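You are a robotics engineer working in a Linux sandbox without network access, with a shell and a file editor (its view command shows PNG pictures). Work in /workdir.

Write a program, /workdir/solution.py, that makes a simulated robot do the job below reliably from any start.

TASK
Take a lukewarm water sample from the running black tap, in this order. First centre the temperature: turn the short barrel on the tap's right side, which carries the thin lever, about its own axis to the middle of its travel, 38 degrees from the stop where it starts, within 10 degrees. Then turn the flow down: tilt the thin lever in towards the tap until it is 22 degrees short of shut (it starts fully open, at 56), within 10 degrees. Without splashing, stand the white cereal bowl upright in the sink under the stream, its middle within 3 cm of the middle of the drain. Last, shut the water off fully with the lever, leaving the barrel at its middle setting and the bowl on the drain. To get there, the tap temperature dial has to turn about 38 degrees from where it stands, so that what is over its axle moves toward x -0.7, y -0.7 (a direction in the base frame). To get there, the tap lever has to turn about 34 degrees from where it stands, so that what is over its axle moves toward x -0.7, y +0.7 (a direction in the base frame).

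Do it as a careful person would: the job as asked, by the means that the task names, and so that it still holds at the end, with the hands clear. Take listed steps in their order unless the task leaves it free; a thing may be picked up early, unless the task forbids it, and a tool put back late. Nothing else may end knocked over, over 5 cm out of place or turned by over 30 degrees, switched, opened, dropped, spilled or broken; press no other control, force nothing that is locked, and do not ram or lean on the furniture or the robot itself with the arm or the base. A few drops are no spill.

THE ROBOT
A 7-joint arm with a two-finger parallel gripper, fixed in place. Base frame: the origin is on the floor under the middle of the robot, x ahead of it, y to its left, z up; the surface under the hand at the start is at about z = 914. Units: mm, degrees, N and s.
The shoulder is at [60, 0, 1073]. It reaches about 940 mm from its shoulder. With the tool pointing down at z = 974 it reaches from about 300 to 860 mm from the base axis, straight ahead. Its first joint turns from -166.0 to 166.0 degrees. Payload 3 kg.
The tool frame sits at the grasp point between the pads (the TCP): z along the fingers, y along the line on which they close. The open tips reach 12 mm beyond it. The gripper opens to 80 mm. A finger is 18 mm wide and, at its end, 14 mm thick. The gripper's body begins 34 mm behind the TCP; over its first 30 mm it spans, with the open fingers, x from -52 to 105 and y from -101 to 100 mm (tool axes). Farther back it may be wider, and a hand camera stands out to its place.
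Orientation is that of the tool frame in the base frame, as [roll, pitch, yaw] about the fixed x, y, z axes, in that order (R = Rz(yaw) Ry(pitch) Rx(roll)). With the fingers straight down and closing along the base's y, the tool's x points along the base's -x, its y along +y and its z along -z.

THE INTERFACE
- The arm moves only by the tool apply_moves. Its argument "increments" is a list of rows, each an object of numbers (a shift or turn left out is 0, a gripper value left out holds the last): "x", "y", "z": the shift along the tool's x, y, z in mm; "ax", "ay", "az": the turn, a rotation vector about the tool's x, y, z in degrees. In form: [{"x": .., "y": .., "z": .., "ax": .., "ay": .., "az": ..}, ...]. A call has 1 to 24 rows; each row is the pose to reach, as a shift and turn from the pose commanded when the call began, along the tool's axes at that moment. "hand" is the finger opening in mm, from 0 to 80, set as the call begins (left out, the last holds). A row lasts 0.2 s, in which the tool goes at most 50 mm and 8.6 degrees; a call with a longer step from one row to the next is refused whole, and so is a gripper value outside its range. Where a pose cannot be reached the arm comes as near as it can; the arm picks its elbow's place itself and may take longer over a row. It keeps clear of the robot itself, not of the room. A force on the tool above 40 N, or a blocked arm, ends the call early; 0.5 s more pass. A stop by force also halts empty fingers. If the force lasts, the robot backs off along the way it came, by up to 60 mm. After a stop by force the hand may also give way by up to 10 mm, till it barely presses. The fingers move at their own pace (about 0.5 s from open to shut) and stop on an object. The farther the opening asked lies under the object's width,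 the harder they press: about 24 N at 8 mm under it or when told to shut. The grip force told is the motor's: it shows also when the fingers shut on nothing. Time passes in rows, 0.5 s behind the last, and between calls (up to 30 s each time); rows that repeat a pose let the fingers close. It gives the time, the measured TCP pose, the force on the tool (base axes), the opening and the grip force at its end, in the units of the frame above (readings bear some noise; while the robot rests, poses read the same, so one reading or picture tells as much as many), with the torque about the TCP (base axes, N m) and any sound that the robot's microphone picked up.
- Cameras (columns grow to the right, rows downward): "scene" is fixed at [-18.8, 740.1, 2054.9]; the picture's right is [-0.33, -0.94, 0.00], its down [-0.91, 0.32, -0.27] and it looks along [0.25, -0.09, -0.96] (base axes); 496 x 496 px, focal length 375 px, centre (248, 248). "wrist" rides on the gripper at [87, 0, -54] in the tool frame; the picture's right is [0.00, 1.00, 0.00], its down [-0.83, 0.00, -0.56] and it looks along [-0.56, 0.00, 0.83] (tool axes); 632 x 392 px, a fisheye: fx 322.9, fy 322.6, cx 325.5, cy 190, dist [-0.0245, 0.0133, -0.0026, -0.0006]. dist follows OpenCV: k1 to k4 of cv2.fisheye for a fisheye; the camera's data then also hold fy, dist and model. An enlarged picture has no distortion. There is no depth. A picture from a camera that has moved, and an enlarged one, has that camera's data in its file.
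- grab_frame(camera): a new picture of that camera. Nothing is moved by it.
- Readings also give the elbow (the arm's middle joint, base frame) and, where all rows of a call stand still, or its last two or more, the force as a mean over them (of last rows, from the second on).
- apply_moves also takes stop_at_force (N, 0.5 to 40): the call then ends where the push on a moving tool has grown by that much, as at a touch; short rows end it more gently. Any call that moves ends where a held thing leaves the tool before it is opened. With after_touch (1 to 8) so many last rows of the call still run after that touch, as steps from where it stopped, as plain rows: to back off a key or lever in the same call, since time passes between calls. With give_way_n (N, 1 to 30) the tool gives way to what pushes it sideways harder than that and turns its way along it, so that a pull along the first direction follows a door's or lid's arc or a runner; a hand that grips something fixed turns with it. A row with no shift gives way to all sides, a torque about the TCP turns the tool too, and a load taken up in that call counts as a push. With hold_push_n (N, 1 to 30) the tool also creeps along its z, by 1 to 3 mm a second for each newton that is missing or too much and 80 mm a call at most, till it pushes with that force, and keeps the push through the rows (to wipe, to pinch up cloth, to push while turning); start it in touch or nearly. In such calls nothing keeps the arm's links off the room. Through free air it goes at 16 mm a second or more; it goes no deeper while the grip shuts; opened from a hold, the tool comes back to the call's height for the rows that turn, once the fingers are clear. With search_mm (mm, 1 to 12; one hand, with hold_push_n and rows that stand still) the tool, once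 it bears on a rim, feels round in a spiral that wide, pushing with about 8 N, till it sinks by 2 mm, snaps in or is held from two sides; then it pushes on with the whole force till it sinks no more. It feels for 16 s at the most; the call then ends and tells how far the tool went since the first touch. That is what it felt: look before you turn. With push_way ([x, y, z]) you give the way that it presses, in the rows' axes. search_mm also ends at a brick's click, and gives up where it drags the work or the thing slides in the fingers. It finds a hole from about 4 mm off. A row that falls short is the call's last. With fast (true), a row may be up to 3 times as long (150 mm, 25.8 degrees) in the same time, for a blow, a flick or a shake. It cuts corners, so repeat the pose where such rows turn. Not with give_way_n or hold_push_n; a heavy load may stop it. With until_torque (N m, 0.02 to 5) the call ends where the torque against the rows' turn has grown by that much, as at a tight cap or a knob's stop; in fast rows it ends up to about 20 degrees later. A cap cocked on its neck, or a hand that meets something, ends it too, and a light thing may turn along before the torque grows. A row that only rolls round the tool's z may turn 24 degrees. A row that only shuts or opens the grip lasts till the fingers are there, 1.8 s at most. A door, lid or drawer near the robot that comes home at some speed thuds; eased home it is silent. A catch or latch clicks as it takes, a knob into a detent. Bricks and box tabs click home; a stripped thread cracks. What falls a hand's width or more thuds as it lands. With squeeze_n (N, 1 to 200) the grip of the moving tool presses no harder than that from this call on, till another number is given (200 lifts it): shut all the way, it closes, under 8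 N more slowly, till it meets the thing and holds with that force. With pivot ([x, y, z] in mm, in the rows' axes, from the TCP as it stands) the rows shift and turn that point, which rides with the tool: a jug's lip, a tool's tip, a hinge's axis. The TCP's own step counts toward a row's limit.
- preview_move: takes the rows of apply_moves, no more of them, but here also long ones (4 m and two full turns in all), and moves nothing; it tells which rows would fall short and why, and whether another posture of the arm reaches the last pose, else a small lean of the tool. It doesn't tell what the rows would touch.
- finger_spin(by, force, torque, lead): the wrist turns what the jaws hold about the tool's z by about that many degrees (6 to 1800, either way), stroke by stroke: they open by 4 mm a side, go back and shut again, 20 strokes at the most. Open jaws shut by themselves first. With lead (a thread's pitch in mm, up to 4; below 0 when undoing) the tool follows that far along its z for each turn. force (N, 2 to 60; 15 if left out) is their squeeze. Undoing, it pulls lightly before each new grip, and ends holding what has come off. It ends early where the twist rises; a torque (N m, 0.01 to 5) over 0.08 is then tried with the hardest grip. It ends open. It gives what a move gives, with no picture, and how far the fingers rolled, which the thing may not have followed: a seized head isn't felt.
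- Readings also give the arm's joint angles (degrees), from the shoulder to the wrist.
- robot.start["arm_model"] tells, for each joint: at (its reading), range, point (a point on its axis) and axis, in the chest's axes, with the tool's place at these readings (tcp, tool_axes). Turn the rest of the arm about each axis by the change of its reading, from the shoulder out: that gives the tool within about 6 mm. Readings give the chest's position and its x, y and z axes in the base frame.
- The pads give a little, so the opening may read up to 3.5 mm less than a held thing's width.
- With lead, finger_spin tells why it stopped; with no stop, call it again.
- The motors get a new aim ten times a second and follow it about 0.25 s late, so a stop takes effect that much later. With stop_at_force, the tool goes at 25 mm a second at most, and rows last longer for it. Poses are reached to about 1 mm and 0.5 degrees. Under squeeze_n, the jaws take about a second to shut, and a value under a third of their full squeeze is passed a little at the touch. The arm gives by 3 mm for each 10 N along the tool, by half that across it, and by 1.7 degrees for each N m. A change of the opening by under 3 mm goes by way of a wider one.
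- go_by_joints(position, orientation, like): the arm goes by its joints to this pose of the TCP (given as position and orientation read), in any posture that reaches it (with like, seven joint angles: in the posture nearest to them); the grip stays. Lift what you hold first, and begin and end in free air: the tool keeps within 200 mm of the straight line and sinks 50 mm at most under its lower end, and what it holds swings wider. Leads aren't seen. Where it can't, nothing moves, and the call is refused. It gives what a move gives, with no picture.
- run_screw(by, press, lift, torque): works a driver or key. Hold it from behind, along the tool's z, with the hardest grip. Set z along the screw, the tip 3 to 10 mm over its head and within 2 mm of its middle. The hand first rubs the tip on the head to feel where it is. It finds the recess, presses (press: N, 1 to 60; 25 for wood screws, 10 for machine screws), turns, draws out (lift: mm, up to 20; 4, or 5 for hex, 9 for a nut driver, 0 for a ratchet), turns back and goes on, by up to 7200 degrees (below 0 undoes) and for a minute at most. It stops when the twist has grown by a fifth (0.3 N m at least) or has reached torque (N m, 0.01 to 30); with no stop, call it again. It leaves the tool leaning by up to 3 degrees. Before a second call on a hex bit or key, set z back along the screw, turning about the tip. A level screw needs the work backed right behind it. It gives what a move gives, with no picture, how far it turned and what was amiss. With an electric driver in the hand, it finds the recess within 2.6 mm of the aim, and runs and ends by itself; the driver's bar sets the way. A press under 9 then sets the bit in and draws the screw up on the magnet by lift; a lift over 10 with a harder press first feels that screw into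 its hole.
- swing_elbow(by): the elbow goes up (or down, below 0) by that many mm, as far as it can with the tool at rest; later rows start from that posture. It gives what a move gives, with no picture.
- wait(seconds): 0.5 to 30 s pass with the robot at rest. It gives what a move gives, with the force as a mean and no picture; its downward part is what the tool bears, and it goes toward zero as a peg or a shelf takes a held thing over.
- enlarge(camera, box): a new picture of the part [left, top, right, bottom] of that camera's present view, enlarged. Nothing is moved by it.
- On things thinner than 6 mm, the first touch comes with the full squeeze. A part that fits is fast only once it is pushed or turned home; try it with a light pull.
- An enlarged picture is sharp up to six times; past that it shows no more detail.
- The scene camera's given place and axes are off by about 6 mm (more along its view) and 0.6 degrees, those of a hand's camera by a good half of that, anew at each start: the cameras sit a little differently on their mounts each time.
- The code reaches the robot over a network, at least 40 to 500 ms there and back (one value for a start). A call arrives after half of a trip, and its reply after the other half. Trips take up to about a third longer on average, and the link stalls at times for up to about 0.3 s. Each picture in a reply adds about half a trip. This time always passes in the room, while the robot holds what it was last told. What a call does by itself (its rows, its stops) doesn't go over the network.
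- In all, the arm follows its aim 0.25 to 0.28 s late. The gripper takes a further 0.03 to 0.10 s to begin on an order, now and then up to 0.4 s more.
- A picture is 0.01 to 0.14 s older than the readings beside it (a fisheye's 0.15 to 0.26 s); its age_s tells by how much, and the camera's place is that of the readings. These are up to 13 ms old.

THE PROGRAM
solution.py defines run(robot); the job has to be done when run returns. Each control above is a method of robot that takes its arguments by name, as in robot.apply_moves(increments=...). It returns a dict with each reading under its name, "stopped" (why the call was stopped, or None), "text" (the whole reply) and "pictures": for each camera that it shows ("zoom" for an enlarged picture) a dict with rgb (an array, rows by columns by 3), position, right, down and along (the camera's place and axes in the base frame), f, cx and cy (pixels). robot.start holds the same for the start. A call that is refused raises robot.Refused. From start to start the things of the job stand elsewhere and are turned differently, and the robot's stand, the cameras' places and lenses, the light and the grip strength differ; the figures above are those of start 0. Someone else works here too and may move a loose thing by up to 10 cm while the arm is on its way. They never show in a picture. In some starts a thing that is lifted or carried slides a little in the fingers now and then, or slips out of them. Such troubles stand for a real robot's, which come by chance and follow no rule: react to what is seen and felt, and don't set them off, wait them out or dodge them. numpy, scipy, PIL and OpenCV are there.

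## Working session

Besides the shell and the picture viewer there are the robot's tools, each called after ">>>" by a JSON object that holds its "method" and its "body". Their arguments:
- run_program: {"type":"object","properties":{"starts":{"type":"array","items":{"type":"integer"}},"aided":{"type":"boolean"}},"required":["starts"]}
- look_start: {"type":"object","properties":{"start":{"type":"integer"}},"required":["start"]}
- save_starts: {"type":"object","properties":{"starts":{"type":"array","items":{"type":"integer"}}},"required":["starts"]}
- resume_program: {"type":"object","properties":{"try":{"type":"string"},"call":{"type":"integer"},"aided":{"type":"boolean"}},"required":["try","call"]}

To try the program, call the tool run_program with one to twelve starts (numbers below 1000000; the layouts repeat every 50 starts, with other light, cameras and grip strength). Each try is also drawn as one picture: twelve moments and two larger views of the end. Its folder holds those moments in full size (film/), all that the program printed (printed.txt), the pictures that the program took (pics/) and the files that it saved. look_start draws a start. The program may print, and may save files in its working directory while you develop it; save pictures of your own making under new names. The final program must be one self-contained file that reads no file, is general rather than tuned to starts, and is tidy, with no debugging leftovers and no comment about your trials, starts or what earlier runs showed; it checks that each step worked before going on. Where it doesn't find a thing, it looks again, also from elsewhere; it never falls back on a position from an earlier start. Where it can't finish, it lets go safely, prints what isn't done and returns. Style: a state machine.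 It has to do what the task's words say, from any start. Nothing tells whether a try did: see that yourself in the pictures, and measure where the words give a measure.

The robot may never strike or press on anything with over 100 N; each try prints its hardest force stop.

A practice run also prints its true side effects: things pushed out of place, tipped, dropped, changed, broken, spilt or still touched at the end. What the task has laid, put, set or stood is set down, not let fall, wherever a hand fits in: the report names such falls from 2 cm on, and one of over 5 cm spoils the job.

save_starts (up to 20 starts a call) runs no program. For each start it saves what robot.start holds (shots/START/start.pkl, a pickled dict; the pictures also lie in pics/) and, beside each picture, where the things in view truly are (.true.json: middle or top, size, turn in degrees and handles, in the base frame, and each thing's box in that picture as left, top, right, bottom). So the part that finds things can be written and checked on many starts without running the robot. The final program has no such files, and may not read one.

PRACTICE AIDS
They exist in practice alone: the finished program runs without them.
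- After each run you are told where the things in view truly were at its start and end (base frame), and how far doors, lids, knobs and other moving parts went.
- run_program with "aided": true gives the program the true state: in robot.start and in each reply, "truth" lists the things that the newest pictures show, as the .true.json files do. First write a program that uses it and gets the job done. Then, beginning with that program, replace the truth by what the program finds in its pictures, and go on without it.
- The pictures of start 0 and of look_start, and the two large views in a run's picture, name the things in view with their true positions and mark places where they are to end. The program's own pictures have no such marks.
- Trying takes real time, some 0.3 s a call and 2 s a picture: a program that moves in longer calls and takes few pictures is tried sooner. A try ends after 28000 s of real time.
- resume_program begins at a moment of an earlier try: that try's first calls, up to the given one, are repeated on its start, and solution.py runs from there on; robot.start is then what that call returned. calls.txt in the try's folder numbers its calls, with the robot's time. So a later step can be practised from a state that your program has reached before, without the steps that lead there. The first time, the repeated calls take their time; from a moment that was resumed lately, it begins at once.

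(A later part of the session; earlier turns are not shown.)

>>> {"method": "run_program", "body": {"starts": [0,1,2,7,10,11,14,18], "aided": true}}

```text
start 0: the program ran to its end; ended at 125 s after 63 calls; force stops 0; side effects: none; picture: runs/018_start0/film.png
truly, at the start (base frame, mm): tap temperature dial middle [332.0, 877.0, 975.0], turned to 0.0 degrees (shut 0.0, open 75.0); tap lever middle [354.0, 855.0, 1003.0], turned to 56.0 degrees (shut 0.0, open 56.0); cereal bowl middle [535.0, 188.0, 948.0], turned -51.0 degrees; sink top [99.0, 735.0, 695.0], turned -45.0 degrees; flip lid middle [688.0, 441.0, 1085.0], turned to 112.0 degrees (shut 0.0, open 125.0); dish soap bottle middle [677.0, 429.0, 992.0], turned -45.0 degrees; arrow card middle [688.0, 493.0, 1402.0], turned -135.0 degrees
truly, at the end (base frame, mm): tap temperature dial middle [332.0, 877.0, 975.0], turned to 37.1 degrees (shut 0.0, open 75.0); tap lever middle [316.0, 857.0, 1009.0], turned to 1.1 degrees (shut 0.0, open 56.0); cereal bowl middle [172.0, 805.0, 719.0], turned -63.0 degrees; sink top [99.0, 735.0, 695.0], turned -45.0 degrees; sprayer trigger middle [495.0, 680.0, 1032.0], slid to -0.0 (shut 0.0, open 5.0); side sprayer middle [515.0, 711.0, 999.0], turned -45.0 degrees; hand-written notice middle [354.0, 960.0, 1157.0], turned -45.0 degrees
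truly, parts that move: tap temperature dial turns from 0 (shut) to 75 (open) degrees: 0 at the start, 0 to 37.4 on the way, 37.1 at the end; tap lever turns from 0 (shut) to 56 (open) degrees: 56 at the start, 1.1 to 56 on the way, 1.1 at the end; flip lid turns from 0 (shut) to 125 (open) degrees: 112 at the start, 112 to 112 on the way, 112 at the end; sprayer trigger slides from 0 (shut) to 5 (open) mm: -0 at the start, -0 to -0 on the way, -0 at the end; soap pump slides from 0 (shut) to 14 (open) mm: -0 at the start, -0 to -0 on the way, -0 at the end; sash window slides from 0 (shut) to 380 (open) mm: -0 at the start, -0 to -0 on the way, -0 at the end
op 11.6 q [92, 64, -4, 66, -22, 49, -18]  
    mv t98.1 8 {'stop_at_force': 4} [-235.8    6.7  738.6] F [ 1.  -0.4 -4.2] T [ 6.2 26.2  3. ] op 12.0 q [92, 66, -4, 65, -23, 48, -17] stopped in row 6: the force on the tool changed by as much as was asked; the commanded pose now lies on the row's line, as far along as the tool got 
    mv t99.5 3 {'hand': 36} [-236.4    6.8  738.6] F [-0.3  0.6 -0.1] T [4.2 0.  0. ] op 35.8 q [92, 66, -4, 65, -23, 48, -17]  
    mv t100.7 2 {} [-249.4   16.2  786. ] F [ 0.3  0.1 -0.1] T [ 0.7 -0.7  0. ] op 35.8 q [93, 60, -3, 70, -23, 50, -16]  
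Step: check_bowl
    mv t102.3 5 {} [-298.7    2.7  873.1] F [ 0.4 -0.6 -0.6] T [0.7 0.7 2. ] op 35.8 q [94, 42, -2, 88, -24, 49, -17]  
    pic 18 wrist TRUE [21.7, 37.4] (array([-165.8,   -5.6,  718.9]), 3) True
       fit_bowl ((array([-164.9,   -4.7,  720.4]), 'foot', array([-166.6,   -4.9,  686.4]), 'lean', array([2.9, 0.4])), [0.88])
The bowl is 2 mm off the drain and leans 3 degrees.
Step: shut_off
    mv t105.8 13 {} [-296.6 -247.  1147.3] F [0.3 0.6 0.2] T [-0.7 -0.7  0. ] op 35.8 q [83, -11, -12, 129, -5, 34, 4]  
    mv t109.2 13 {'hand': 30} [ -59.3 -104.5 1050. ] F [ 0.1 -0.6  0.5] T [2.8 0.  0. ] op 30.0 q [72, 41, 0, 78, 4, 19, -74]  
    mv t111.6 5 {'stop_at_force': 8} [ -33.5  -83.5 1019.4] F [ 0.  -0.4  0.4] T [-1.4 -0.   1. ] op 30.0 q [73, 51, 0, 65, 3, 22, -72]  
    mv t113.9 4 {'hand': 0, 'squeeze_n': 15} [ -34.3  -83.8 1018.5] F [-1.3 -0.5 -0.4] T [-7.1  8.4 -4. ] op 11.1 q [73, 51, 0, 65, 3, 22, -72]  
    mv t117.1 12 {'stop_at_force': 14} [ -35.7  -62.8 1020.7] F [-0.1  1.  -3.2] T [0.7 5.  2. ] op 11.0 q [75, 53, -1, 61, 3, 24, -68] stopped in row 12: the force on the tool changed by as much as was asked; the commanded pose now lies on the row's line, as far along as the tool got 
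    mv t118.5 3 {'hand': 30} [ -36.8  -63.6 1022.2] F [-0.1  0.4  0.5] T [-0.7  0.7 -1. ] op 30.0 q [75, 52, -1, 62, 2, 24, -69]  
    mv t119.9 3 {} [-107.1 -103.9 1110.2] F [-0.1 -0.3  0.8] T [ 1.4  1.4 -3. ] op 30.0 q [74, 29, 0, 89, 1, 20, -68]  
    mv t123.1 13 {'hand': 80} [-199.5 -139.9 1050.7] F [-0.4  0.1 -0.1] T [-1.4  1.4 -1. ] op 80.0 q [99, 19, -25, 112, 6, 18, 6]  
    pic 19 wrist TRUE [1.1, 37.1] (array([-165.8,   -5.6,  718.9]), 4) True
       fit_lever (array([ 2.2, 36.9]), [1.0])
The lever is at 2.2 and the barrel at 36.9 degrees.
    mv t125.4 5 {} [-299.  -249.4 1149. ] F [-0.1 -0.1  0. ] T [ 3.5 -2.1  1. ] op 80.0 q [101, -13, -29, 130, -12, 34, 9]  
Done.

start 1: the program ran to its end; ended at 134 s after 63 calls; force stops 0; side effects: none; picture: runs/018_start1/film.png
truly, at the start (base frame, mm): tap temperature dial middle [877.0, -261.0, 975.0], turned to 0.0 degrees (shut 0.0, open 75.0); tap lever middle [856.0, -283.0, 1003.0], turned to 56.0 degrees (shut 0.0, open 56.0); cereal bowl middle [149.0, -327.0, 948.0], turned -50.0 degrees; sink top [735.0, -28.0, 695.0], turned -135.0 degrees; flip lid middle [437.0, -482.0, 1085.0], turned to 112.0 degrees (shut 0.0, open 125.0); dish soap bottle middle [425.0, -470.0, 992.0], turned -135.0 degrees; arrow card middle [493.0, -617.0, 1402.0], turned 135.0 degrees; vase middle [577.0, -595.0, 1442.0], turned -139.0 degrees
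truly, at the end (base frame, mm): tap temperature dial middle [877.0, -261.0, 975.0], turned to 37.7 degrees (shut 0.0, open 75.0); tap lever middle [857.0, -244.0, 1009.0], turned to 0.1 degrees (shut 0.0, open 56.0); cereal bowl middle [807.0, -101.0, 719.0], turned 46.0 degrees; sink top [735.0, -28.0, 695.0], turned -135.0 degrees; sprayer trigger middle [680.0, -424.0, 1032.0], slid to -0.0 (shut 0.0, open 5.0); side sprayer middle [712.0, -444.0, 999.0], turned -135.0 degrees; dish soap bottle middle [425.0, -470.0, 992.0], turned -135.0 degrees; hand-written notice middle [960.0, -284.0, 1157.0], turned -135.0 degrees
truly, parts that move: tap temperature dial turns from 0 (shut) to 75 (open) degrees: 0 at the start, 0 to 37.7 on the way, 37.7 at the end; tap lever turns from 0 (shut) to 56 (open) degrees: 56 at the start, 0.1 to 56 on the way, 0.1 at the end; flip lid turns from 0 (shut) to 125 (open) degrees: 112 at the start, 112 to 112 on the way, 112 at the end; sprayer trigger slides from 0 (shut) to 5 (open) mm: -0 at the start, -0 to -0 on the way, -0 at the end; soap pump slides from 0 (shut) to 14 (open) mm: -0 at the start, -0 to -0 on the way, -0 at the end; sash window slides from 0 (shut) to 380 (open) mm: -0 at the start, -0 to -0 on the way, -0 at the end
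 -18]  
    mv t103.5 8 {'stop_at_force': 4} [-235.7   10.7  738.2] F [-0.7 -1.4 -3.8] T [ 7.6 33.3  2. ] op 11.7 q [14, 58, -17, 85, -14, 39, -18] stopped in row 6: the force on the tool changed by as much as was asked; the commanded pose now lies on the row's line, as far along as the tool got 
    mv t105.0 3 {'hand': 36} [-235.7   10.7  738.2] F [ 1.   0.  -0.2] T [ 2.1 -2.1  1. ] op 35.9 q [14, 58, -17, 85, -14, 39, -18]  
    mv t106.2 2 {} [-251.    20.8  783.4] F [-0.3 -0.7  0.4] T [2.1 0.7 0. ] op 35.9 q [16, 51, -17, 89, -14, 42, -18]  
Step: check_bowl
    mv t107.9 5 {} [-295.7    0.9  871.2] F [-0.4 -0.1  0.3] T [-1.4 -0.  -3. ] op 35.9 q [18, 34, -17, 105, -16, 40, -20]  
    pic 18 wrist TRUE [21.2, 37.4] (array([-164.7,   -2.2,  719.6]), 3) True
       fit_bowl ((array([-163.8,   -3.4,  719.8]), 'foot', array([-163.8,   -1.4,  685.9]), 'lean', array([ 0. , -3.2])), [0.88])
The bowl is 2 mm off the drain and leans 3 degrees.
Step: shut_off
    mv t111.7 13 {} [-301.5 -249.7 1150.7] F [ 0.2 -0.5 -0.2] T [-0.7 -0.7  1. ] op 35.9 q [9, -26, -28, 140, -20, 37, 14]  
    mv t115.3 13 {'hand': 30} [ -62.9  -98.2 1053.6] F [ 0.4  0.6 -0.4] T [ 0.7  3.5 -3. ] op 30.0 q [1, 31, -20, 95, 33, 16, -94]  
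    mv t117.9 5 {'stop_at_force': 8} [ -29.   -85.7 1018.1] F [ 0.5 -0.5  0.7] T [0.7 2.1 2. ] op 30.0 q [-3, 40, -17, 86, 34, 16, -94]  
    mv t120.3 4 {'hand': 0, 'squeeze_n': 15} [ -29.9  -85.7 1017.4] F [-2.3  1.5  0.6] T [-5.  13.4  7. ] op 11.3 q [-3, 40, -17, 86, 34, 16, -94]  
    mv t123.5 12 {'stop_at_force': 14} [ -35.1  -67.4 1019.2] F [ 1.6  0.6 -2.6] T [-5.7  1.4 -1. ] op 11.1 q [0, 41, -19, 85, 32, 16, -90] stopped in row 12: the force on the tool changed by as much as was asked; the commanded pose now lies on the row's line, as far along as the tool got 
    mv t125.0 3 {'hand': 30} [ -36.6  -67.1 1022. ] F [-0.4 -0.3  0.2] T [-2.8 -1.4 -2. ] op 30.2 q [0, 40, -19, 85, 33, 16, -90]  
    mv t126.7 4 {} [-106.  -106.7 1110.8] F [-0.3 -0.4  0.6] T [-1.4  1.4 -2. ] op 30.2 q [8, 20, -26, 104, 25, 16, -86]  
    mv t130.0 13 {'hand': 80} [-201.7 -139.6 1051. ] F [-0.1 -0.2 -0.9] T [-1.4 -2.8  1. ] op 80.0 q [45, 15, -60, 125, 22, 15, -6]  
    pic 19 wrist TRUE [0.1, 37.7] (array([-164.7,   -2.2,  719.6]), 3) True
       fit_lever (array([ 0.7, 37.3]), [1.0])
The lever is at 0.7 and the barrel at 37.3 degrees.
    mv t133.8 5 {} [-297.2 -251.4 1150.5] F [ 0.1 -0.3 -0.4] T [-0.   1.4 -2. ] op 80.0 q [114, 30, -138, 138, 33, 40, -24]  
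Done.

start 2: the program ran to its end; ended at 121 s after 63 calls; force stops 0; side effects: none; picture: runs/018_start2/film.png
truly, at the start (base frame, mm): tap temperature dial middle [705.0, 585.0, 975.0], turned to 0.0 degrees (shut 0.0, open 75.0); tap lever middle [705.0, 555.0, 1003.0], turned to 56.0 degrees (shut 0.0, open 56.0); cereal bowl middle [415.0, 115.0, 948.0], turned -95.0 degrees; sink top [440.0, 650.0, 695.0], turned -90.0 degrees; flip lid middle [648.0, 28.0, 1085.0], turned to 112.0 degrees (shut 0.0, open 125.0); sprayer trigger middle [681.0, 331.0, 1032.0], slid to -0.0 (shut 0.0, open 5.0); dish soap bottle middle [632.0, 28.0, 992.0], turned -90.0 degrees
truly, at the end (base frame, mm): tap temperature dial middle [705.0, 585.0, 975.0], turned to 37.7 degrees (shut 0.0, open 75.0); tap lever middle [679.0, 583.0, 1009.0], turned to 0.5 degrees (shut 0.0, open 56.0); cereal bowl middle [542.0, 647.0, 719.0], turned -54.0 degrees; sink top [440.0, 650.0, 695.0], turned -90.0 degrees; sprayer trigger middle [681.0, 331.0, 1032.0], slid to -0.0 (shut 0.0, open 5.0); side sprayer middle [718.0, 339.0, 999.0], turned -90.0 degrees; hand-written notice middle [780.0, 628.0, 1157.0], turned -90.0 degrees
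truly, parts that move: tap temperature dial turns from 0 (shut) to 75 (open) degrees: 0 at the start, 0 to 39.4 on the way, 37.7 at the end; tap lever turns from 0 (shut) to 56 (open) degrees: 56 at the start, 0.5 to 56 on the way, 0.5 at the end; flip lid turns from 0 (shut) to 125 (open) degrees: 112 at the start, 112 to 112 on the way, 112 at the end; sprayer trigger slides from 0 (shut) to 5 (open) mm: -0 at the start, -0 to -0 on the way, -0 at the end; soap pump slides from 0 (shut) to 14 (open) mm: -0 at the start, -0 to -0 on the way, -0 at the end; sash window slides from 0 (shut) to 380 (open) mm: -0 at the start, -0 to -0 on the way, -0 at the end
 11.3 q [67, 66, -9, 65, -19, 48, -12]  
    mv t94.8 9 {'stop_at_force': 4} [-233.    -4.2  734.7] F [-2.1 -1.4 -2.9] T [-4.2 26.  -3. ] op 11.3 q [67, 68, -9, 64, -19, 48, -12] stopped in row 7: the force on the tool changed by as much as was asked; the commanded pose now lies on the row's line, as far along as the tool got 
    mv t96.2 3 {'hand': 36} [-232.5   -3.8  734.9] F [-0.4  0.6 -0.5] T [-1.  1. -2.] op 36.2 q [67, 68, -9, 63, -19, 48, -12]  
    mv t97.3 2 {} [-252.     1.1  781.7] F [-0.4  0.7  0. ] T [ 1. -1. -1.] op 36.2 q [68, 61, -9, 69, -19, 50, -11]  
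Step: check_bowl
    mv t98.9 5 {} [-298.4   -3.   872.9] F [-0.1 -0.5 -0.3] T [ 2.  2. -2.] op 36.2 q [70, 47, -6, 79, -19, 56, -12]  
    pic 18 wrist TRUE [22.3, 38.0] (array([-163.7,   -3.6,  720.3]), 1) True
       fit_bowl ((array([-164.4,   -4.7,  721.3]), 'foot', array([-164.4,   -5.2,  687.3]), 'lean', array([-0.1,  0.8])), [0.84])
The bowl is 1 mm off the drain and leans 1 degrees.
Step: shut_off
    mv t102.7 15 {} [-298.5 -251.5 1149.2] F [-0.2  0.7 -0.5] T [-1.  1. -1.] op 36.2 q [64, -18, -12, 134, -25, 40, 43]  
    mv t105.9 13 {'hand': 30} [ -58.8 -102.  1052.8] F [-0.3  0.3  0.9] T [-1. -0.  1.] op 30.2 q [52, 32, -10, 92, -16, 16, -39]  
    mv t108.3 5 {'stop_at_force': 8} [ -32.   -86.5 1018.1] F [0.2 0.7 1.1] T [-1. -3.  2.] op 30.2 q [49, 40, -9, 84, -14, 16, -40]  
    mv t110.5 4 {'hand': 0, 'squeeze_n': 15} [ -32.   -86.5 1017.9] F [-0.1  0.1  0.5] T [-9.  -3.1 -3. ] op 11.1 q [49, 40, -9, 84, -14, 16, -40]  
    mv t113.3 12 {'stop_at_force': 14} [ -34.4  -66.7 1020.5] F [ 0.7 -0.8 -1.4] T [ 0. -3.  4.] op 11.1 q [51, 43, -9, 79, -14, 19, -38] stopped in row 11: the force on the tool changed by as much as was asked; the commanded pose now lies on the row's line, as far along as the tool got 
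    mv t114.7 3 {'hand': 30} [ -35.4  -66.1 1022. ] F [-0.1  0.2  1.1] T [-0.  2.  0.] op 30.1 q [50, 42, -9, 79, -14, 18, -39]  
    mv t116.2 4 {} [-104.6 -107.8 1111. ] F [ 0.  -0.3 -0.3] T [ 0. -1.  2.] op 30.1 q [55, 22, -12, 99, -19, 20, -35]  
    mv t119.4 13 {'hand': 80} [-200.2 -141.3 1050.6] F [-0.2 -0.3  0.2] T [-2.  1. -2.] op 79.9 q [78, 14, -29, 116, -24, 22, 49]  
    pic 19 wrist TRUE [0.5, 37.7] (array([-163.7,   -3.6,  720.3]), 1) True
       fit_lever (array([ 1.2, 37.7]), [1.0])
The lever is at 1.2 and the barrel at 37.7 degrees.
    mv t121.4 5 {} [-303.4 -251.7 1148.9] F [ 0.3 -0.5  0. ] T [-1. -1. -3.] op 79.9 q [83, -21, -28, 134, -35, 43, 51]  
Done.

start 7: the program ran to its end; ended at 129 s after 64 calls; force stops 0; side effects: none; picture: runs/018_start7/film.png
truly, at the start (base frame, mm): tap temperature dial middle [855.0, 385.0, 975.0], turned to 0.0 degrees (shut 0.0, open 75.0); tap lever middle [855.0, 355.0, 1003.0], turned to 56.0 degrees (shut 0.0, open 56.0); cereal bowl middle [709.0, -183.0, 948.0], turned 98.0 degrees; sink top [590.0, 450.0, 695.0], turned -90.0 degrees
truly, at the end (base frame, mm): tap temperature dial middle [855.0, 385.0, 975.0], turned to 36.9 degrees (shut 0.0, open 75.0); tap lever middle [829.0, 383.0, 1009.0], turned to 0.1 degrees (shut 0.0, open 56.0); cereal bowl middle [693.0, 449.0, 719.0], turned 85.0 degrees; sink top [590.0, 450.0, 695.0], turned -90.0 degrees; sprayer trigger middle [831.0, 131.0, 1032.0], slid to -0.0 (shut 0.0, open 5.0); side sprayer middle [867.0, 139.0, 999.0], turned -90.0 degrees; flip lid middle [880.0, -82.0, 1085.0], turned to 112.0 degrees (shut 0.0, open 125.0); hand-written notice middle [930.0, 429.0, 1157.0], turned -90.0 degrees
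truly, parts that move: tap temperature dial turns from 0 (shut) to 75 (open) degrees: 0 at the start, 0 to 37.5 on the way, 36.9 at the end; tap lever turns from 0 (shut) to 56 (open) degrees: 56 at the start, 0.1 to 56 on the way, 0.1 at the end; sprayer trigger slides from 0 (shut) to 5 (open) mm: -0 at the start, -0 to -0 on the way, -0 at the end; soap pump slides from 0 (shut) to 14 (open) mm: -0 at the start, -0 to -0 on the way, -0 at the end; flip lid turns from 0 (shut) to 125 (open) degrees: 112 at the start, 112 to 112 on the way, 112 at the end; sash window slides from 0 (shut) to 380 (open) mm: -0 at the start, -0 to -0 on the way, -0 at the end
 op 11.2 q [57, 59, -19, 81, -5, 38, -24]  
    mv t100.2 9 {'stop_at_force': 4} [-232.4   12.8  736.1] F [-0.8 -0.8 -2.7] T [ 3.8 20.  -5. ] op 11.3 q [57, 61, -19, 80, -5, 37, -24] stopped in row 7: the force on the tool changed by as much as was asked; the commanded pose now lies on the row's line, as far along as the tool got 
    mv t101.6 3 {'hand': 36} [-232.5   12.8  736. ] F [ 1.1 -0.3  0.3] T [ 1. -1.  3.] op 35.7 q [57, 61, -19, 80, -5, 37, -24]  
    mv t102.6 2 {} [-246.3   22.1  782.8] F [-0.   0.1 -0.2] T [ 1. -1.  1.] op 35.7 q [59, 54, -19, 84, -6, 40, -23]  
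Step: check_bowl
    mv t104.2 5 {} [-297.3    7.6  870.7] F [-0.7  0.4 -0.1] T [-4.  3. -3.] op 35.7 q [64, 38, -20, 99, -10, 42, -24]  
    pic 18 wrist TRUE [19.6, 37.5] (array([-163.8,   -4.1,  718.5]), 3) True
       fit_bowl ((array([-162.3,   -3.4,  720.3]), 'foot', array([-161. ,   -2.1,  686.3]), 'lean', array([-2.2, -2.1])), [0.87])
The bowl is 1 mm off the drain and leans 3 degrees.
Step: shut_off
    mv t107.7 13 {} [-299.3 -249.8 1150.5] F [ 0.1 -0.5 -0.3] T [-0.  2. -2.] op 35.7 q [58, -22, -34, 135, -19, 36, 11]  
    mv t111.7 13 {'hand': 30} [ -59.9  -98.8 1053.1] F [ 0.1  0.1 -0.4] T [-0.  1.  1.] op 29.6 q [44, 36, -21, 87, 36, 19, -96]  
    mv t114.2 5 {'stop_at_force': 8} [ -33.5  -83.2 1020.1] F [-0.2 -1.2  0.6] T [2. 0. 5.] op 29.6 q [41, 45, -19, 78, 36, 20, -94]  
    mv t116.8 4 {'hand': 0, 'squeeze_n': 15} [ -34.3  -83.2 1019.5] F [-3.1  0.4 -0.6] T [-3.1 16.   4. ] op 11.2 q [41, 45, -19, 78, 36, 20, -94]  
    mv t119.9 12 {'stop_at_force': 14} [ -36.   -64.5 1021.2] F [-1.2  0.9 -2. ] T [-6.1 12.9 -5. ] op 11.1 q [43, 46, -20, 75, 34, 21, -90] stopped in row 12: the force on the tool changed by as much as was asked; the commanded pose now lies on the row's line, as far along as the tool got 
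    mv t122.1 3 {'hand': 30} [ -36.1  -64.9 1022.1] F [0.2 0.5 0.5] T [-3. -0.  2.] op 29.9 q [42, 46, -20, 76, 34, 20, -91]  
    mv t123.4 3 {} [-105.5 -104.9 1111.3] F [0.3 0.  0.1] T [ 0. -4. -2.] op 29.9 q [49, 25, -24, 97, 29, 19, -90]  
    mv t126.6 13 {'hand': 80} [-199.3 -141.1 1049.6] F [ 0.  -0.5  0.6] T [2. 0. 1.] op 79.9 q [80, 19, -52, 119, 30, 16, -14]  
    pic 19 wrist TRUE [0.1, 36.9] (array([-163.8,   -4.1,  718.5]), 3) True
       fit_lever (array([ 1.5, 37.1]), [1.0])
The lever is at 1.5 and the barrel at 37.1 degrees.
    mv t129.4 5 {} [-299.9 -252.3 1149.3] F [ 0.4  0.1 -0.4] T [-4.  4.  0.] op 79.9 q [79, -30, -52, 134, -38, 40, 24]  
Done.

start 10: the program ran to its end; ended at 99 s after 47 calls; force stops 0; side effects: none; picture: runs/018_start10/film.png
truly, at the start (base frame, mm): tap temperature dial middle [473.0, 736.0, 975.0], turned to 0.0 degrees (shut 0.0, open 75.0); tap lever middle [495.0, 714.0, 1003.0], turned to 56.0 degrees (shut 0.0, open 56.0); cereal bowl middle [688.0, 213.0, 948.0], turned -53.0 degrees; sink top [240.0, 594.0, 695.0], turned -45.0 degrees; sprayer trigger middle [636.0, 539.0, 1032.0], slid to -0.0 (shut 0.0, open 5.0); side sprayer middle [656.0, 570.0, 999.0], turned -45.0 degrees; flip lid middle [743.0, 387.0, 1085.0], turned to 112.0 degrees (shut 0.0, open 125.0); dish soap bottle middle [731.0, 375.0, 992.0], turned -45.0 degrees
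truly, at the end (base frame, mm): tap temperature dial middle [473.0, 736.0, 975.0], turned to 0.0 degrees (shut 0.0, open 75.0); tap lever middle [495.0, 714.0, 1003.0], turned to 56.0 degrees (shut 0.0, open 56.0); cereal bowl middle [688.0, 213.0, 948.0], turned -53.0 degrees; sink top [240.0, 594.0, 695.0], turned -45.0 degrees; sprayer trigger middle [636.0, 539.0, 1032.0], slid to -0.0 (shut 0.0, open 5.0); side sprayer middle [656.0, 570.0, 999.0], turned -45.0 degrees; flip lid middle [743.0, 387.0, 1085.0], turned to 112.0 degrees (shut 0.0, open 125.0); dish soap bottle middle [731.0, 375.0, 992.0], turned -45.0 degrees; hand-written notice middle [495.0, 819.0, 1157.0], turned -45.0 degrees
truly, parts that move: tap temperature dial turns from 0 (shut) to 75 (open) degrees: 0 at the start, 0 to 0 on the way, 0 at the end; tap lever turns from 0 (shut) to 56 (open) degrees: 56 at the start, 56 to 56 on the way, 56 at the end; sprayer trigger slides from 0 (shut) to 5 (open) mm: -0 at the start, -0 to -0 on the way, -0 at the end; flip lid turns from 0 (shut) to 125 (open) degrees: 112 at the start, 112 to 112 on the way, 112 at the end; soap pump slides from 0 (shut) to 14 (open) mm: -0 at the start, -0 to -0 on the way, -0 at the end; sash window slides from 0 (shut) to 380 (open) mm: -0 at the start, -0 to -0 on the way, -0 at the end
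-0.   1.4  4. ] op 80.0 q [121, 12, -60, 126, 41, 17, -39]  
    pic 10 wrist TRUE [56.0, 0.0] (array([-215. , -588.4,  950.3]), 0) True
       fit_lever (array([55.9,  4.6]), [0.93])
The lever is at 55.9 and the barrel at 4.6 degrees.
    mv t76.9 17 {'hand': 30} [ -29.6 -123.  1046.4] F [-1.   0.3  0.9] T [-0.   1.4  0. ] op 29.4 q [80, 36, -28, 87, 59, 28, -151]  
    mv t78.3 5 {'stop_at_force': 8} [ -21.  -117.5 1036.6] F [ 0.9 -0.2  0.4] T [-0.7 -5.   0. ] op 29.4 q [79, 39, -27, 85, 59, 28, -150] stopped in row 3: the arm was blocked; the commanded pose is now the measured one 
Trouble: stopped in row 3: the arm was blocked; the commanded pose is now the measured one
    mv t79.8 3 {'hand': 36} [ -21.  -117.5 1036.5] F [-0.6  0.4  0.2] T [0.7 2.1 0. ] op 35.7 q [79, 39, -27, 85, 59, 28, -150]  
    mv t80.9 2 {} [ -50.4 -134.2 1072.5] F [-0.5 -0.1  0.1] T [-0.7  3.5 -1. ] op 35.7 q [81, 30, -29, 93, 56, 28, -150]  
Step: centre_dial
    mv t84.9 17 {'hand': 80} [-199.3 -140.2 1049.1] F [-0.1 -0.5  0.2] T [ 0.7  0.7 -4. ] op 79.7 q [121, 12, -60, 126, 42, 18, -39]  
    pic 11 wrist TRUE [56.0, 0.0] (array([-215. , -588.4,  950.3]), 0) True
       fit_lever (array([55.9,  1.5]), [0.98])
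The lever is at 55.9 and the barrel at 1.5 degrees.
    mv t89.6 17 {'hand': 30} [ -27.5 -122.8 1043.9] F [ 0.2 -0.9  0.3] T [ 3.6 -3.5 -1. ] op 29.7 q [79, 37, -27, 87, 59, 28, -152]  
    mv t91.1 5 {'stop_at_force': 8} [ -15.5 -120.8 1036.4] F [ 1.  -0.1  0.1] T [-0.7  2.1  4. ] op 29.7 q [78, 40, -27, 84, 59, 28, -152] stopped in row 3: the arm was blocked (forearm on something outside); the commanded pose is now the measured one 
Trouble: stopped in row 3: the arm was blocked (forearm on something outside); the commanded pose is now the measured one
    mv t92.3 3 {'hand': 36} [ -15.7 -121.2 1036.3] F [0.2 0.2 0.5] T [ 1.4  4.3 -2. ] op 36.0 q [78, 39, -27, 84, 59, 28, -152]  
    mv t93.3 2 {} [ -45.8 -136.  1072.4] F [ 0.1 -0.1 -0.7] T [3.5 0.7 2. ] op 36.0 q [80, 31, -28, 92, 56, 28, -152]  
    mv t94.5 3 {'hand': 36} [ -45.6 -135.9 1072.9] F [0.6 0.  0.4] T [-3.6  2.1 -2. ] op 36.0 q [80, 31, -28, 92, 56, 28, -152]  
    mv t95.5 2 {} [ -74.1 -151.8 1110.4] F [-0.   0.3  0.6] T [-6.3 -2.2  2. ] op 36.0 q [82, 23, -30, 99, 52, 28, -150]  
    mv t99.3 16 {} [-300.  -248.9 1149.2] F [ 0.3  1.1 -0.5] T [0.7 3.5 0. ] op 36.0 q [82, -24, -32, 138, -6, 36, -16]  
Not done: centre the temperature; turn the flow down; stand the bowl on the drain; shut the water off

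start 11: the program ran to its end; ended at 137 s after 63 calls; force stops 0; side effects: none; picture: runs/018_start11/film.png
truly, at the start (base frame, mm): tap temperature dial middle [755.0, 585.0, 975.0], turned to 0.0 degrees (shut 0.0, open 75.0); tap lever middle [755.0, 555.0, 1003.0], turned to 56.0 degrees (shut 0.0, open 56.0); cereal bowl middle [435.0, 150.0, 948.0], turned 80.0 degrees; sink top [490.0, 650.0, 695.0], turned -90.0 degrees
truly, at the end (base frame, mm): tap temperature dial middle [755.0, 585.0, 975.0], turned to 37.1 degrees (shut 0.0, open 75.0); tap lever middle [729.0, 583.0, 1009.0], turned to 0.4 degrees (shut 0.0, open 56.0); cereal bowl middle [593.0, 649.0, 719.0], turned 106.0 degrees; sink top [490.0, 650.0, 695.0], turned -90.0 degrees; sprayer trigger middle [731.0, 331.0, 1032.0], slid to -0.0 (shut 0.0, open 5.0); side sprayer middle [768.0, 339.0, 999.0], turned -90.0 degrees; dish soap bottle middle [603.0, 118.0, 992.0], turned -90.0 degrees; hand-written notice middle [830.0, 628.0, 1157.0], turned -90.0 degrees
truly, parts that move: tap temperature dial turns from 0 (shut) to 75 (open) degrees: 0 at the start, 0 to 37.9 on the way, 37.1 at the end; tap lever turns from 0 (shut) to 56 (open) degrees: 56 at the start, 0.4 to 56 on the way, 0.4 at the end; flip lid turns from 0 (shut) to 125 (open) degrees: 112 at the start, 112 to 112 on the way, 112 at the end; sprayer trigger slides from 0 (shut) to 5 (open) mm: -0 at the start, -0 to -0 on the way, -0 at the end; soap pump slides from 0 (shut) to 14 (open) mm: -0 at the start, -0 to -0 on the way, -0 at the end; sash window slides from 0 (shut) to 380 (open) mm: -0 at the start, -0 to -0 on the way, -0 at the end
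  0. ] op 11.1 q [72, 77, -29, 48, 10, 56, -29]  
    mv t104.9 9 {'stop_at_force': 4} [-234.1   -3.2  739.6] F [-1.5 -0.5 -3.2] T [-3.2 22.  -8. ] op 11.1 q [71, 80, -28, 45, 9, 56, -28] stopped in row 7: the force on the tool changed by as much as was asked; the commanded pose now lies on the row's line, as far along as the tool got 
    mv t106.9 3 {'hand': 36} [-233.8   -3.   739.6] F [ 0.3 -0.9  1. ] T [2. 1. 0.] op 36.1 q [71, 80, -28, 44, 9, 56, -28]  
    mv t108.3 2 {} [-249.6    3.1  786.8] F [-0.2 -0.3  0.5] T [ 3. -4. -3.] op 36.1 q [74, 72, -29, 53, 8, 56, -28]  
Step: check_bowl
    mv t110.0 5 {} [-299.    -6.3  870.9] F [ 0.  -1.2  0.1] T [-3.  2. -2.] op 36.1 q [82, 56, -30, 71, 6, 57, -27]  
    pic 18 wrist TRUE [20.1, 37.9] (array([-164.3,   -2.3,  720. ]), 3) True
       fit_bowl ((array([-162.8,   -4.2,  721.1]), 'foot', array([-161.2,   -2.8,  687.2]), 'lean', array([-2.7, -2.2])), [0.89])
The bowl is 1 mm off the drain and leans 4 degrees.
Step: shut_off
    mv t114.4 15 {} [-298.4 -249.4 1149.3] F [-0.5  0.1 -0.3] T [0. 0. 4.] op 36.1 q [100, -18, -49, 127, -37, 44, 47]  
    mv t118.5 13 {'hand': 30} [ -58.2  -99.3 1051.3] F [-0.5 -0.7  0.2] T [-1.  4.  4.] op 30.3 q [60, 43, -25, 79, 13, 21, -60]  
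    mv t121.2 5 {'stop_at_force': 8} [ -31.8  -83.9 1018.5] F [0.4 0.3 0.6] T [-0.  1.  0.] op 30.3 q [56, 51, -23, 68, 14, 23, -59]  
    mv t123.7 4 {'hand': 0, 'squeeze_n': 15} [ -32.2  -83.9 1018.4] F [-3.1 -1.2  0. ] T [-10.1  15.9   6. ] op 11.3 q [56, 51, -22, 68, 14, 24, -59]  
    mv t126.8 12 {'stop_at_force': 14} [ -34.6  -65.8 1019.7] F [ 2.1  1.8 -1.2] T [-2.  3.  4.] op 11.2 q [56, 54, -23, 62, 13, 26, -57] stopped in row 11: the force on the tool changed by as much as was asked; the commanded pose now lies on the row's line, as far along as the tool got 
    mv t129.1 3 {'hand': 30} [ -33.7  -66.7 1021.3] F [ 0.2  0.1 -0.9] T [-4. -2.  1.] op 30.1 q [56, 54, -23, 63, 13, 25, -57]  
    mv t130.9 4 {} [-103.8 -103.9 1108.8] F [-0.8  0.4  0.7] T [2. 2. 0.] op 30.1 q [66, 32, -28, 88, 7, 22, -54]  
    mv t134.2 13 {'hand': 80} [-200.4 -139.7 1049.7] F [-0.3 -0.3 -0.4] T [ 1. -3.  1.] op 80.3 q [98, 30, -55, 109, 17, 22, 18]  
    pic 19 wrist TRUE [0.4, 37.1] (array([-164.3,   -2.3,  720. ]), 3) True
       fit_lever (array([ 2.5, 38.5]), [0.95])
The lever is at 2.5 and the barrel at 38.5 degrees.
    mv t136.9 5 {} [-299.9 -251.2 1146. ] F [ 0.1 -0.1 -0.5] T [ 2.  0. -3.] op 80.3 q [161, 27, -118, 130, 22, 37, 6]  
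Done.

start 14: the program ran to its end; ended at 140 s after 63 calls; force stops 0; side effects: none; picture: runs/018_start14/film.png
truly, at the start (base frame, mm): tap temperature dial middle [912.0, -155.0, 975.0], turned to 0.0 degrees (shut 0.0, open 75.0); tap lever middle [891.0, -177.0, 1003.0], turned to 56.0 degrees (shut 0.0, open 56.0); cereal bowl middle [250.0, -160.0, 948.0], turned -138.0 degrees; sink top [771.0, 78.0, 695.0], turned -135.0 degrees; sprayer trigger middle [716.0, -318.0, 1032.0], slid to -0.0 (shut 0.0, open 5.0)
truly, at the end (base frame, mm): tap temperature dial middle [912.0, -155.0, 975.0], turned to 38.1 degrees (shut 0.0, open 75.0); tap lever middle [892.0, -138.0, 1009.0], turned to 0.1 degrees (shut 0.0, open 56.0); cereal bowl middle [842.0, 4.0, 719.0], turned -27.0 degrees; sink top [771.0, 78.0, 695.0], turned -135.0 degrees; sprayer trigger middle [716.0, -318.0, 1032.0], slid to -0.0 (shut 0.0, open 5.0); side sprayer middle [747.0, -339.0, 999.0], turned -135.0 degrees; flip lid middle [512.0, -476.0, 1085.0], turned to 112.0 degrees (shut 0.0, open 125.0); dish soap bottle middle [500.0, -465.0, 992.0], turned -135.0 degrees; hand-written notice middle [996.0, -178.0, 1157.0], turned -135.0 degrees
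truly, parts that move: tap temperature dial turns from 0 (shut) to 75 (open) degrees: 0 at the start, 0 to 39.4 on the way, 38.1 at the end; tap lever turns from 0 (shut) to 56 (open) degrees: 56 at the start, 0 to 56 on the way, 0.1 at the end; sprayer trigger slides from 0 (shut) to 5 (open) mm: -0 at the start, -0 to -0 on the way, -0 at the end; soap pump slides from 0 (shut) to 14 (open) mm: -0 at the start, -0 to -0 on the way, -0 at the end; sash window slides from 0 (shut) to 380 (open) mm: -0 at the start, -0 to -0 on the way, -0 at the end; flip lid turns from 0 (shut) to 125 (open) degrees: 112 at the start, 112 to 112 on the way, 112 at the end
, 78, -4, 42, -25]  
    mv t108.0 9 {'stop_at_force': 4} [-231.8    0.2  738.9] F [-1.3  0.5 -5. ] T [ 2.7 29.7 -1. ] op 12.0 q [23, 63, -20, 76, -4, 41, -25] stopped in row 6: the force on the tool changed by as much as was asked; the commanded pose now lies on the row's line, as far along as the tool got 
    mv t109.6 3 {'hand': 36} [-231.     0.1  739.5] F [ 0.1 -0.1 -0.1] T [-2.8 -1.4  1. ] op 35.9 q [23, 63, -20, 76, -4, 41, -25]  
    mv t110.8 2 {} [-246.5    6.3  786.5] F [ 0.6 -1.3 -0.2] T [0.7 0.7 1. ] op 35.9 q [25, 56, -21, 81, -5, 44, -24]  
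Step: check_bowl
    mv t112.7 5 {} [-301.5   -5.4  869.2] F [-0.3  0.4  0.4] T [ 0.7 -0.7 -1. ] op 35.9 q [31, 40, -22, 97, -8, 44, -24]  
    pic 18 wrist TRUE [22.5, 38.5] (array([-162.2,   -2.5,  719.8]), 2) True
       fit_bowl ((array([-164. ,   -4.2,  721.1]), 'foot', array([-163.7,   -3.7,  687.1]), 'lean', array([-0.6, -1. ])), [0.83])
The bowl is 1 mm off the drain and leans 1 degrees.
Step: shut_off
    mv t117.0 14 {} [-299.1 -247.7 1150.1] F [ 0.2 -0.1 -0.1] T [ 0.  -1.4  1. ] op 35.9 q [26, -24, -31, 137, -31, 40, 35]  
    mv t120.6 13 {'hand': 30} [ -57.3  -98.7 1052. ] F [0.7 0.6 0.7] T [-5.7 -0.   3. ] op 29.9 q [8, 33, -20, 94, 16, 13, -70]  
    mv t123.2 5 {'stop_at_force': 8} [ -33.3  -87.3 1017.6] F [0.6 0.1 0.3] T [-1.4 -0.  -1. ] op 29.9 q [5, 40, -17, 86, 17, 14, -70]  
    mv t125.6 4 {'hand': 0, 'squeeze_n': 15} [ -33.1  -87.1 1018. ] F [ 0.9 -0.2  0.3] T [  0.  -11.3  -5. ] op 11.1 q [5, 40, -18, 86, 17, 14, -70]  
    mv t128.8 12 {'stop_at_force': 14} [ -35.1  -67.1 1021.4] F [ 1.2 -0.9 -0.5] T [-2.8 -7.1  4. ] op 11.1 q [7, 42, -19, 83, 15, 16, -67] stopped in row 11: the force on the tool changed by as much as was asked; the commanded pose now lies on the row's line, as far along as the tool got 
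    mv t130.4 3 {'hand': 30} [ -37.1  -66.8 1022.4] F [-0.2 -0.2  0.6] T [2.8 1.4 2. ] op 30.0 q [7, 42, -19, 83, 15, 16, -68]  
    mv t132.2 4 {} [-107.  -106.9 1111. ] F [-0.6 -0.1  0.4] T [-0.7  2.1  0. ] op 30.0 q [16, 22, -26, 103, 8, 16, -64]  
    mv t135.6 13 {'hand': 80} [-201.3 -141.7 1049.6] F [0.6 0.4 0.6] T [-2.1 -2.1  1. ] op 79.4 q [52, 18, -58, 122, 10, 16, 13]  
    pic 19 wrist TRUE [0.1, 38.1] (array([-162.2,   -2.5,  719.8]), 2) True
       fit_lever (array([ 0.7, 37.8]), [1.0])
The lever is at 0.7 and the barrel at 37.8 degrees.
    mv t139.7 5 {} [-301.  -251.  1149.6] F [-0.4  0.1  0.5] T [-4.3  2.8 -1. ] op 79.4 q [51, -36, -51, 136, -50, 49, 47]  
Done.

start 18: the program ran to its end; ended at 178 s after 80 calls; force stops 0; side effects: none; picture: runs/018_start18/film.png
truly, at the start (base frame, mm): tap temperature dial middle [705.0, 585.0, 975.0], turned to 0.0 degrees (shut 0.0, open 75.0); tap lever middle [705.0, 555.0, 1003.0], turned to 56.0 degrees (shut 0.0, open 56.0); cereal bowl middle [502.0, 24.0, 948.0], turned 83.0 degrees; sink top [440.0, 650.0, 695.0], turned -90.0 degrees; flip lid middle [648.0, 13.0, 1085.0], turned to 112.0 degrees (shut 0.0, open 125.0); arrow card middle [685.0, 62.0, 1402.0], turned 180.0 degrees; dish soap bottle middle [632.0, 13.0, 992.0], turned -90.0 degrees; vase middle [729.0, 137.0, 1442.0], turned -94.0 degrees; sprayer trigger middle [681.0, 331.0, 1032.0], slid to -0.0 (shut 0.0, open 5.0)
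truly, at the end (base frame, mm): tap temperature dial middle [705.0, 585.0, 975.0], turned to 38.0 degrees (shut 0.0, open 75.0); tap lever middle [679.0, 583.0, 1009.0], turned to 0.1 degrees (shut 0.0, open 56.0); cereal bowl middle [543.0, 648.0, 719.0], turned 107.0 degrees; sink top [440.0, 650.0, 695.0], turned -90.0 degrees; sprayer trigger middle [681.0, 331.0, 1032.0], slid to -0.0 (shut 0.0, open 5.0); side sprayer middle [718.0, 339.0, 999.0], turned -90.0 degrees; hand-written notice middle [780.0, 628.0, 1157.0], turned -90.0 degrees
truly, parts that move: tap temperature dial turns from 0 (shut) to 75 (open) degrees: 0 at the start, 0 to 44.2 on the way, 38 at the end; tap lever turns from 0 (shut) to 56 (open) degrees: 56 at the start, 0.1 to 56 on the way, 0.1 at the end; flip lid turns from 0 (shut) to 125 (open) degrees: 112 at the start, 112 to 112 on the way, 112 at the end; sprayer trigger slides from 0 (shut) to 5 (open) mm: -0 at the start, -0 to -0 on the way, -0 at the end; soap pump slides from 0 (shut) to 14 (open) mm: -0 at the start, -0 to -0 on the way, -0 at the end; sash window slides from 0 (shut) to 380 (open) mm: -0 at the start, -0 to -0 on the way, -0 at the end
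5.3 4 {'hand': 0, 'squeeze_n': 15} [ -34.2  -87.1 1018.8] F [-1.4 -0.7 -0.3] T [ 1.9 11.   7. ] op 11.1 q [33, 41, 12, 81, -42, 22, -23]  
    mv t148.4 12 {'stop_at_force': 14} [ -36.1  -66.5 1021.1] F [-0.4  0.5 -2. ] T [ 5.9 13.1  2. ] op 11.1 q [34, 44, 13, 76, -41, 24, -24] stopped in row 11: the force on the tool changed by as much as was asked; the commanded pose now lies on the row's line, as far along as the tool got 
    mv t150.0 3 {'hand': 30} [ -36.6  -66.8 1022.1] F [-0.7  0.6 -0.6] T [ 2. -1. -2.] op 30.2 q [34, 44, 12, 76, -41, 24, -23]  
    mv t151.7 4 {} [-103.8 -106.1 1111. ] F [-0.   0.3 -0.2] T [-1.  2. -2.] op 30.2 q [32, 23, 15, 96, -39, 25, -22]  
    mv t155.2 13 {'hand': 80} [-200.2 -139.2 1049.3] F [-0.   0.4 -0.6] T [ 2. -1.  0.] op 80.1 q [46, 13, 4, 114, -40, 26, 60]  
    pic 20 wrist TRUE [0.5, 37.2] (array([-164.8,   -4.7,  720.2]), 2) True
       fit_lever (array([ 4.8, 42.3]), [0.95])
The lever is at 4.8 and the barrel at 42.3 degrees.
Step: shut_off
    mv t158.0 6 {} [-300.9 -249.7 1147.6] F [ 0.8 -1.1 -0.3] T [ 1. -1. -3.] op 80.1 q [46, -17, 6, 135, -18, 38, 39]  
    mv t161.4 12 {'hand': 30} [ -63.2  -89.8 1050.3] F [-0.   0.8  0.2] T [ 0. -4.  3.] op 29.9 q [39, 34, 5, 88, -34, 21, -22]  
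    mv t163.9 5 {'stop_at_force': 8} [ -40.3  -69.4 1019.2] F [-0.   0.5  0.4] T [ 1.  2. -1.] op 29.9 q [40, 42, 5, 79, -34, 21, -22]  
    mv t166.5 4 {'hand': 0, 'squeeze_n': 15} [ -39.3  -69.7 1019.3] F [3.  0.5 1.5] T [  0.2 -22.    0. ] op 11.7 q [40, 42, 4, 79, -35, 20, -21]  
    mv t168.8 12 {'stop_at_force': 14} [ -36.4  -67.5 1020.2] F [-0.2  0.6  0.8] T [ 6.1 -7.9  7. ] op 11.1 q [40, 43, 4, 78, -35, 21, -23] stopped in row 7: the force on the tool changed by as much as was asked; the commanded pose now lies on the row's line, as far along as the tool got 
    mv t170.4 3 {'hand': 30} [ -36.1  -67.7 1020.2] F [-0.1 -0.  -0.3] T [-0.  2.  0.] op 30.0 q [40, 43, 4, 78, -35, 22, -23]  
    mv t172.1 4 {} [-106.9 -106.8 1109.8] F [1.1 0.7 0.9] T [-5.  2. -4.] op 30.0 q [40, 22, 6, 97, -35, 23, -21]  
    mv t175.5 13 {'hand': 80} [-199.7 -139.4 1051. ] F [0.8 0.1 0.3] T [ 0. -1.  1.] op 79.7 q [54, 13, -5, 114, -34, 26, 56]  
    pic 21 wrist TRUE [0.1, 38.0] (array([-164.8,   -4.7,  720.2]), 2) True
       fit_lever (array([ 1.2, 37.8]), [1.0])
The lever is at 1.2 and the barrel at 37.8 degrees.
    mv t178.1 5 {} [-300.  -247.8 1149.4] F [ 0.8 -0.1 -1.4] T [-1.  1. -3.] op 79.7 q [54, -17, -2, 133, -21, 40, 41]  
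Done.
```

```bash
cd /workdir; ls; ls dev runs; cat dev/build.sh; wc dev/see.py dev/act.py dev/dbg.py
```

```text
dev
pics
runs
shots
solution.py
start0
dev:
a.jpg
a.png
act.py
b.jpg
build.sh
cal.json
cal.py
dbg.py
e1.py
e10.py
e2.py
e3.py
e4.py
e5.py
e6.py
e7.py
e8.py
e9.py
fit0.py
fit1.py
fit2.py
lib.py
lib2.py
m_scene0.jpg
m_scene1.jpg
m_wrist0.jpg
m_wrist1.jpg
model.py
mont.py
opt1.py
opt2.py
opt3.py
opt4.py
opt5.py
opt6.py
opt7.py
ortho.py
see.py
see_old.py
show.sh
summ.py
t1.py
t10.py
t11.py
t12.py
t13.py
t14.py
t2.py
t3.py
t4.py
t5.py
t6.py
t7.py
t8.py
t9.py

runs:
003_start3
004_start3
005_start3
006_start4
007_start4
008_start3
009_start3
009_start6
009_start8
010_start34
010_start4
011_start4
011_start6
012_start4
012_start6
013_start6
014_start6
015_start4
016_start4
016_start6
017_start3
017_start5
018_start0
018_start1
018_start10
018_start11
018_start14
018_start18
018_start2
018_start7
#!/bin/bash
cd /workdir
if [ "$1" = final ]; then cat dev/see.py dev/act.py > solution.py; else cat dev/see.py dev/act.py dev/dbg.py > solution.py; fi
python3 -c "import ast;ast.parse(open('solution.py').read())" && wc -l solution.py
  470  2886 23381 dev/see.py
  426  1971 18278 dev/act.py
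   54   362  3118 dev/dbg.py
  950  5219 44777 total
```

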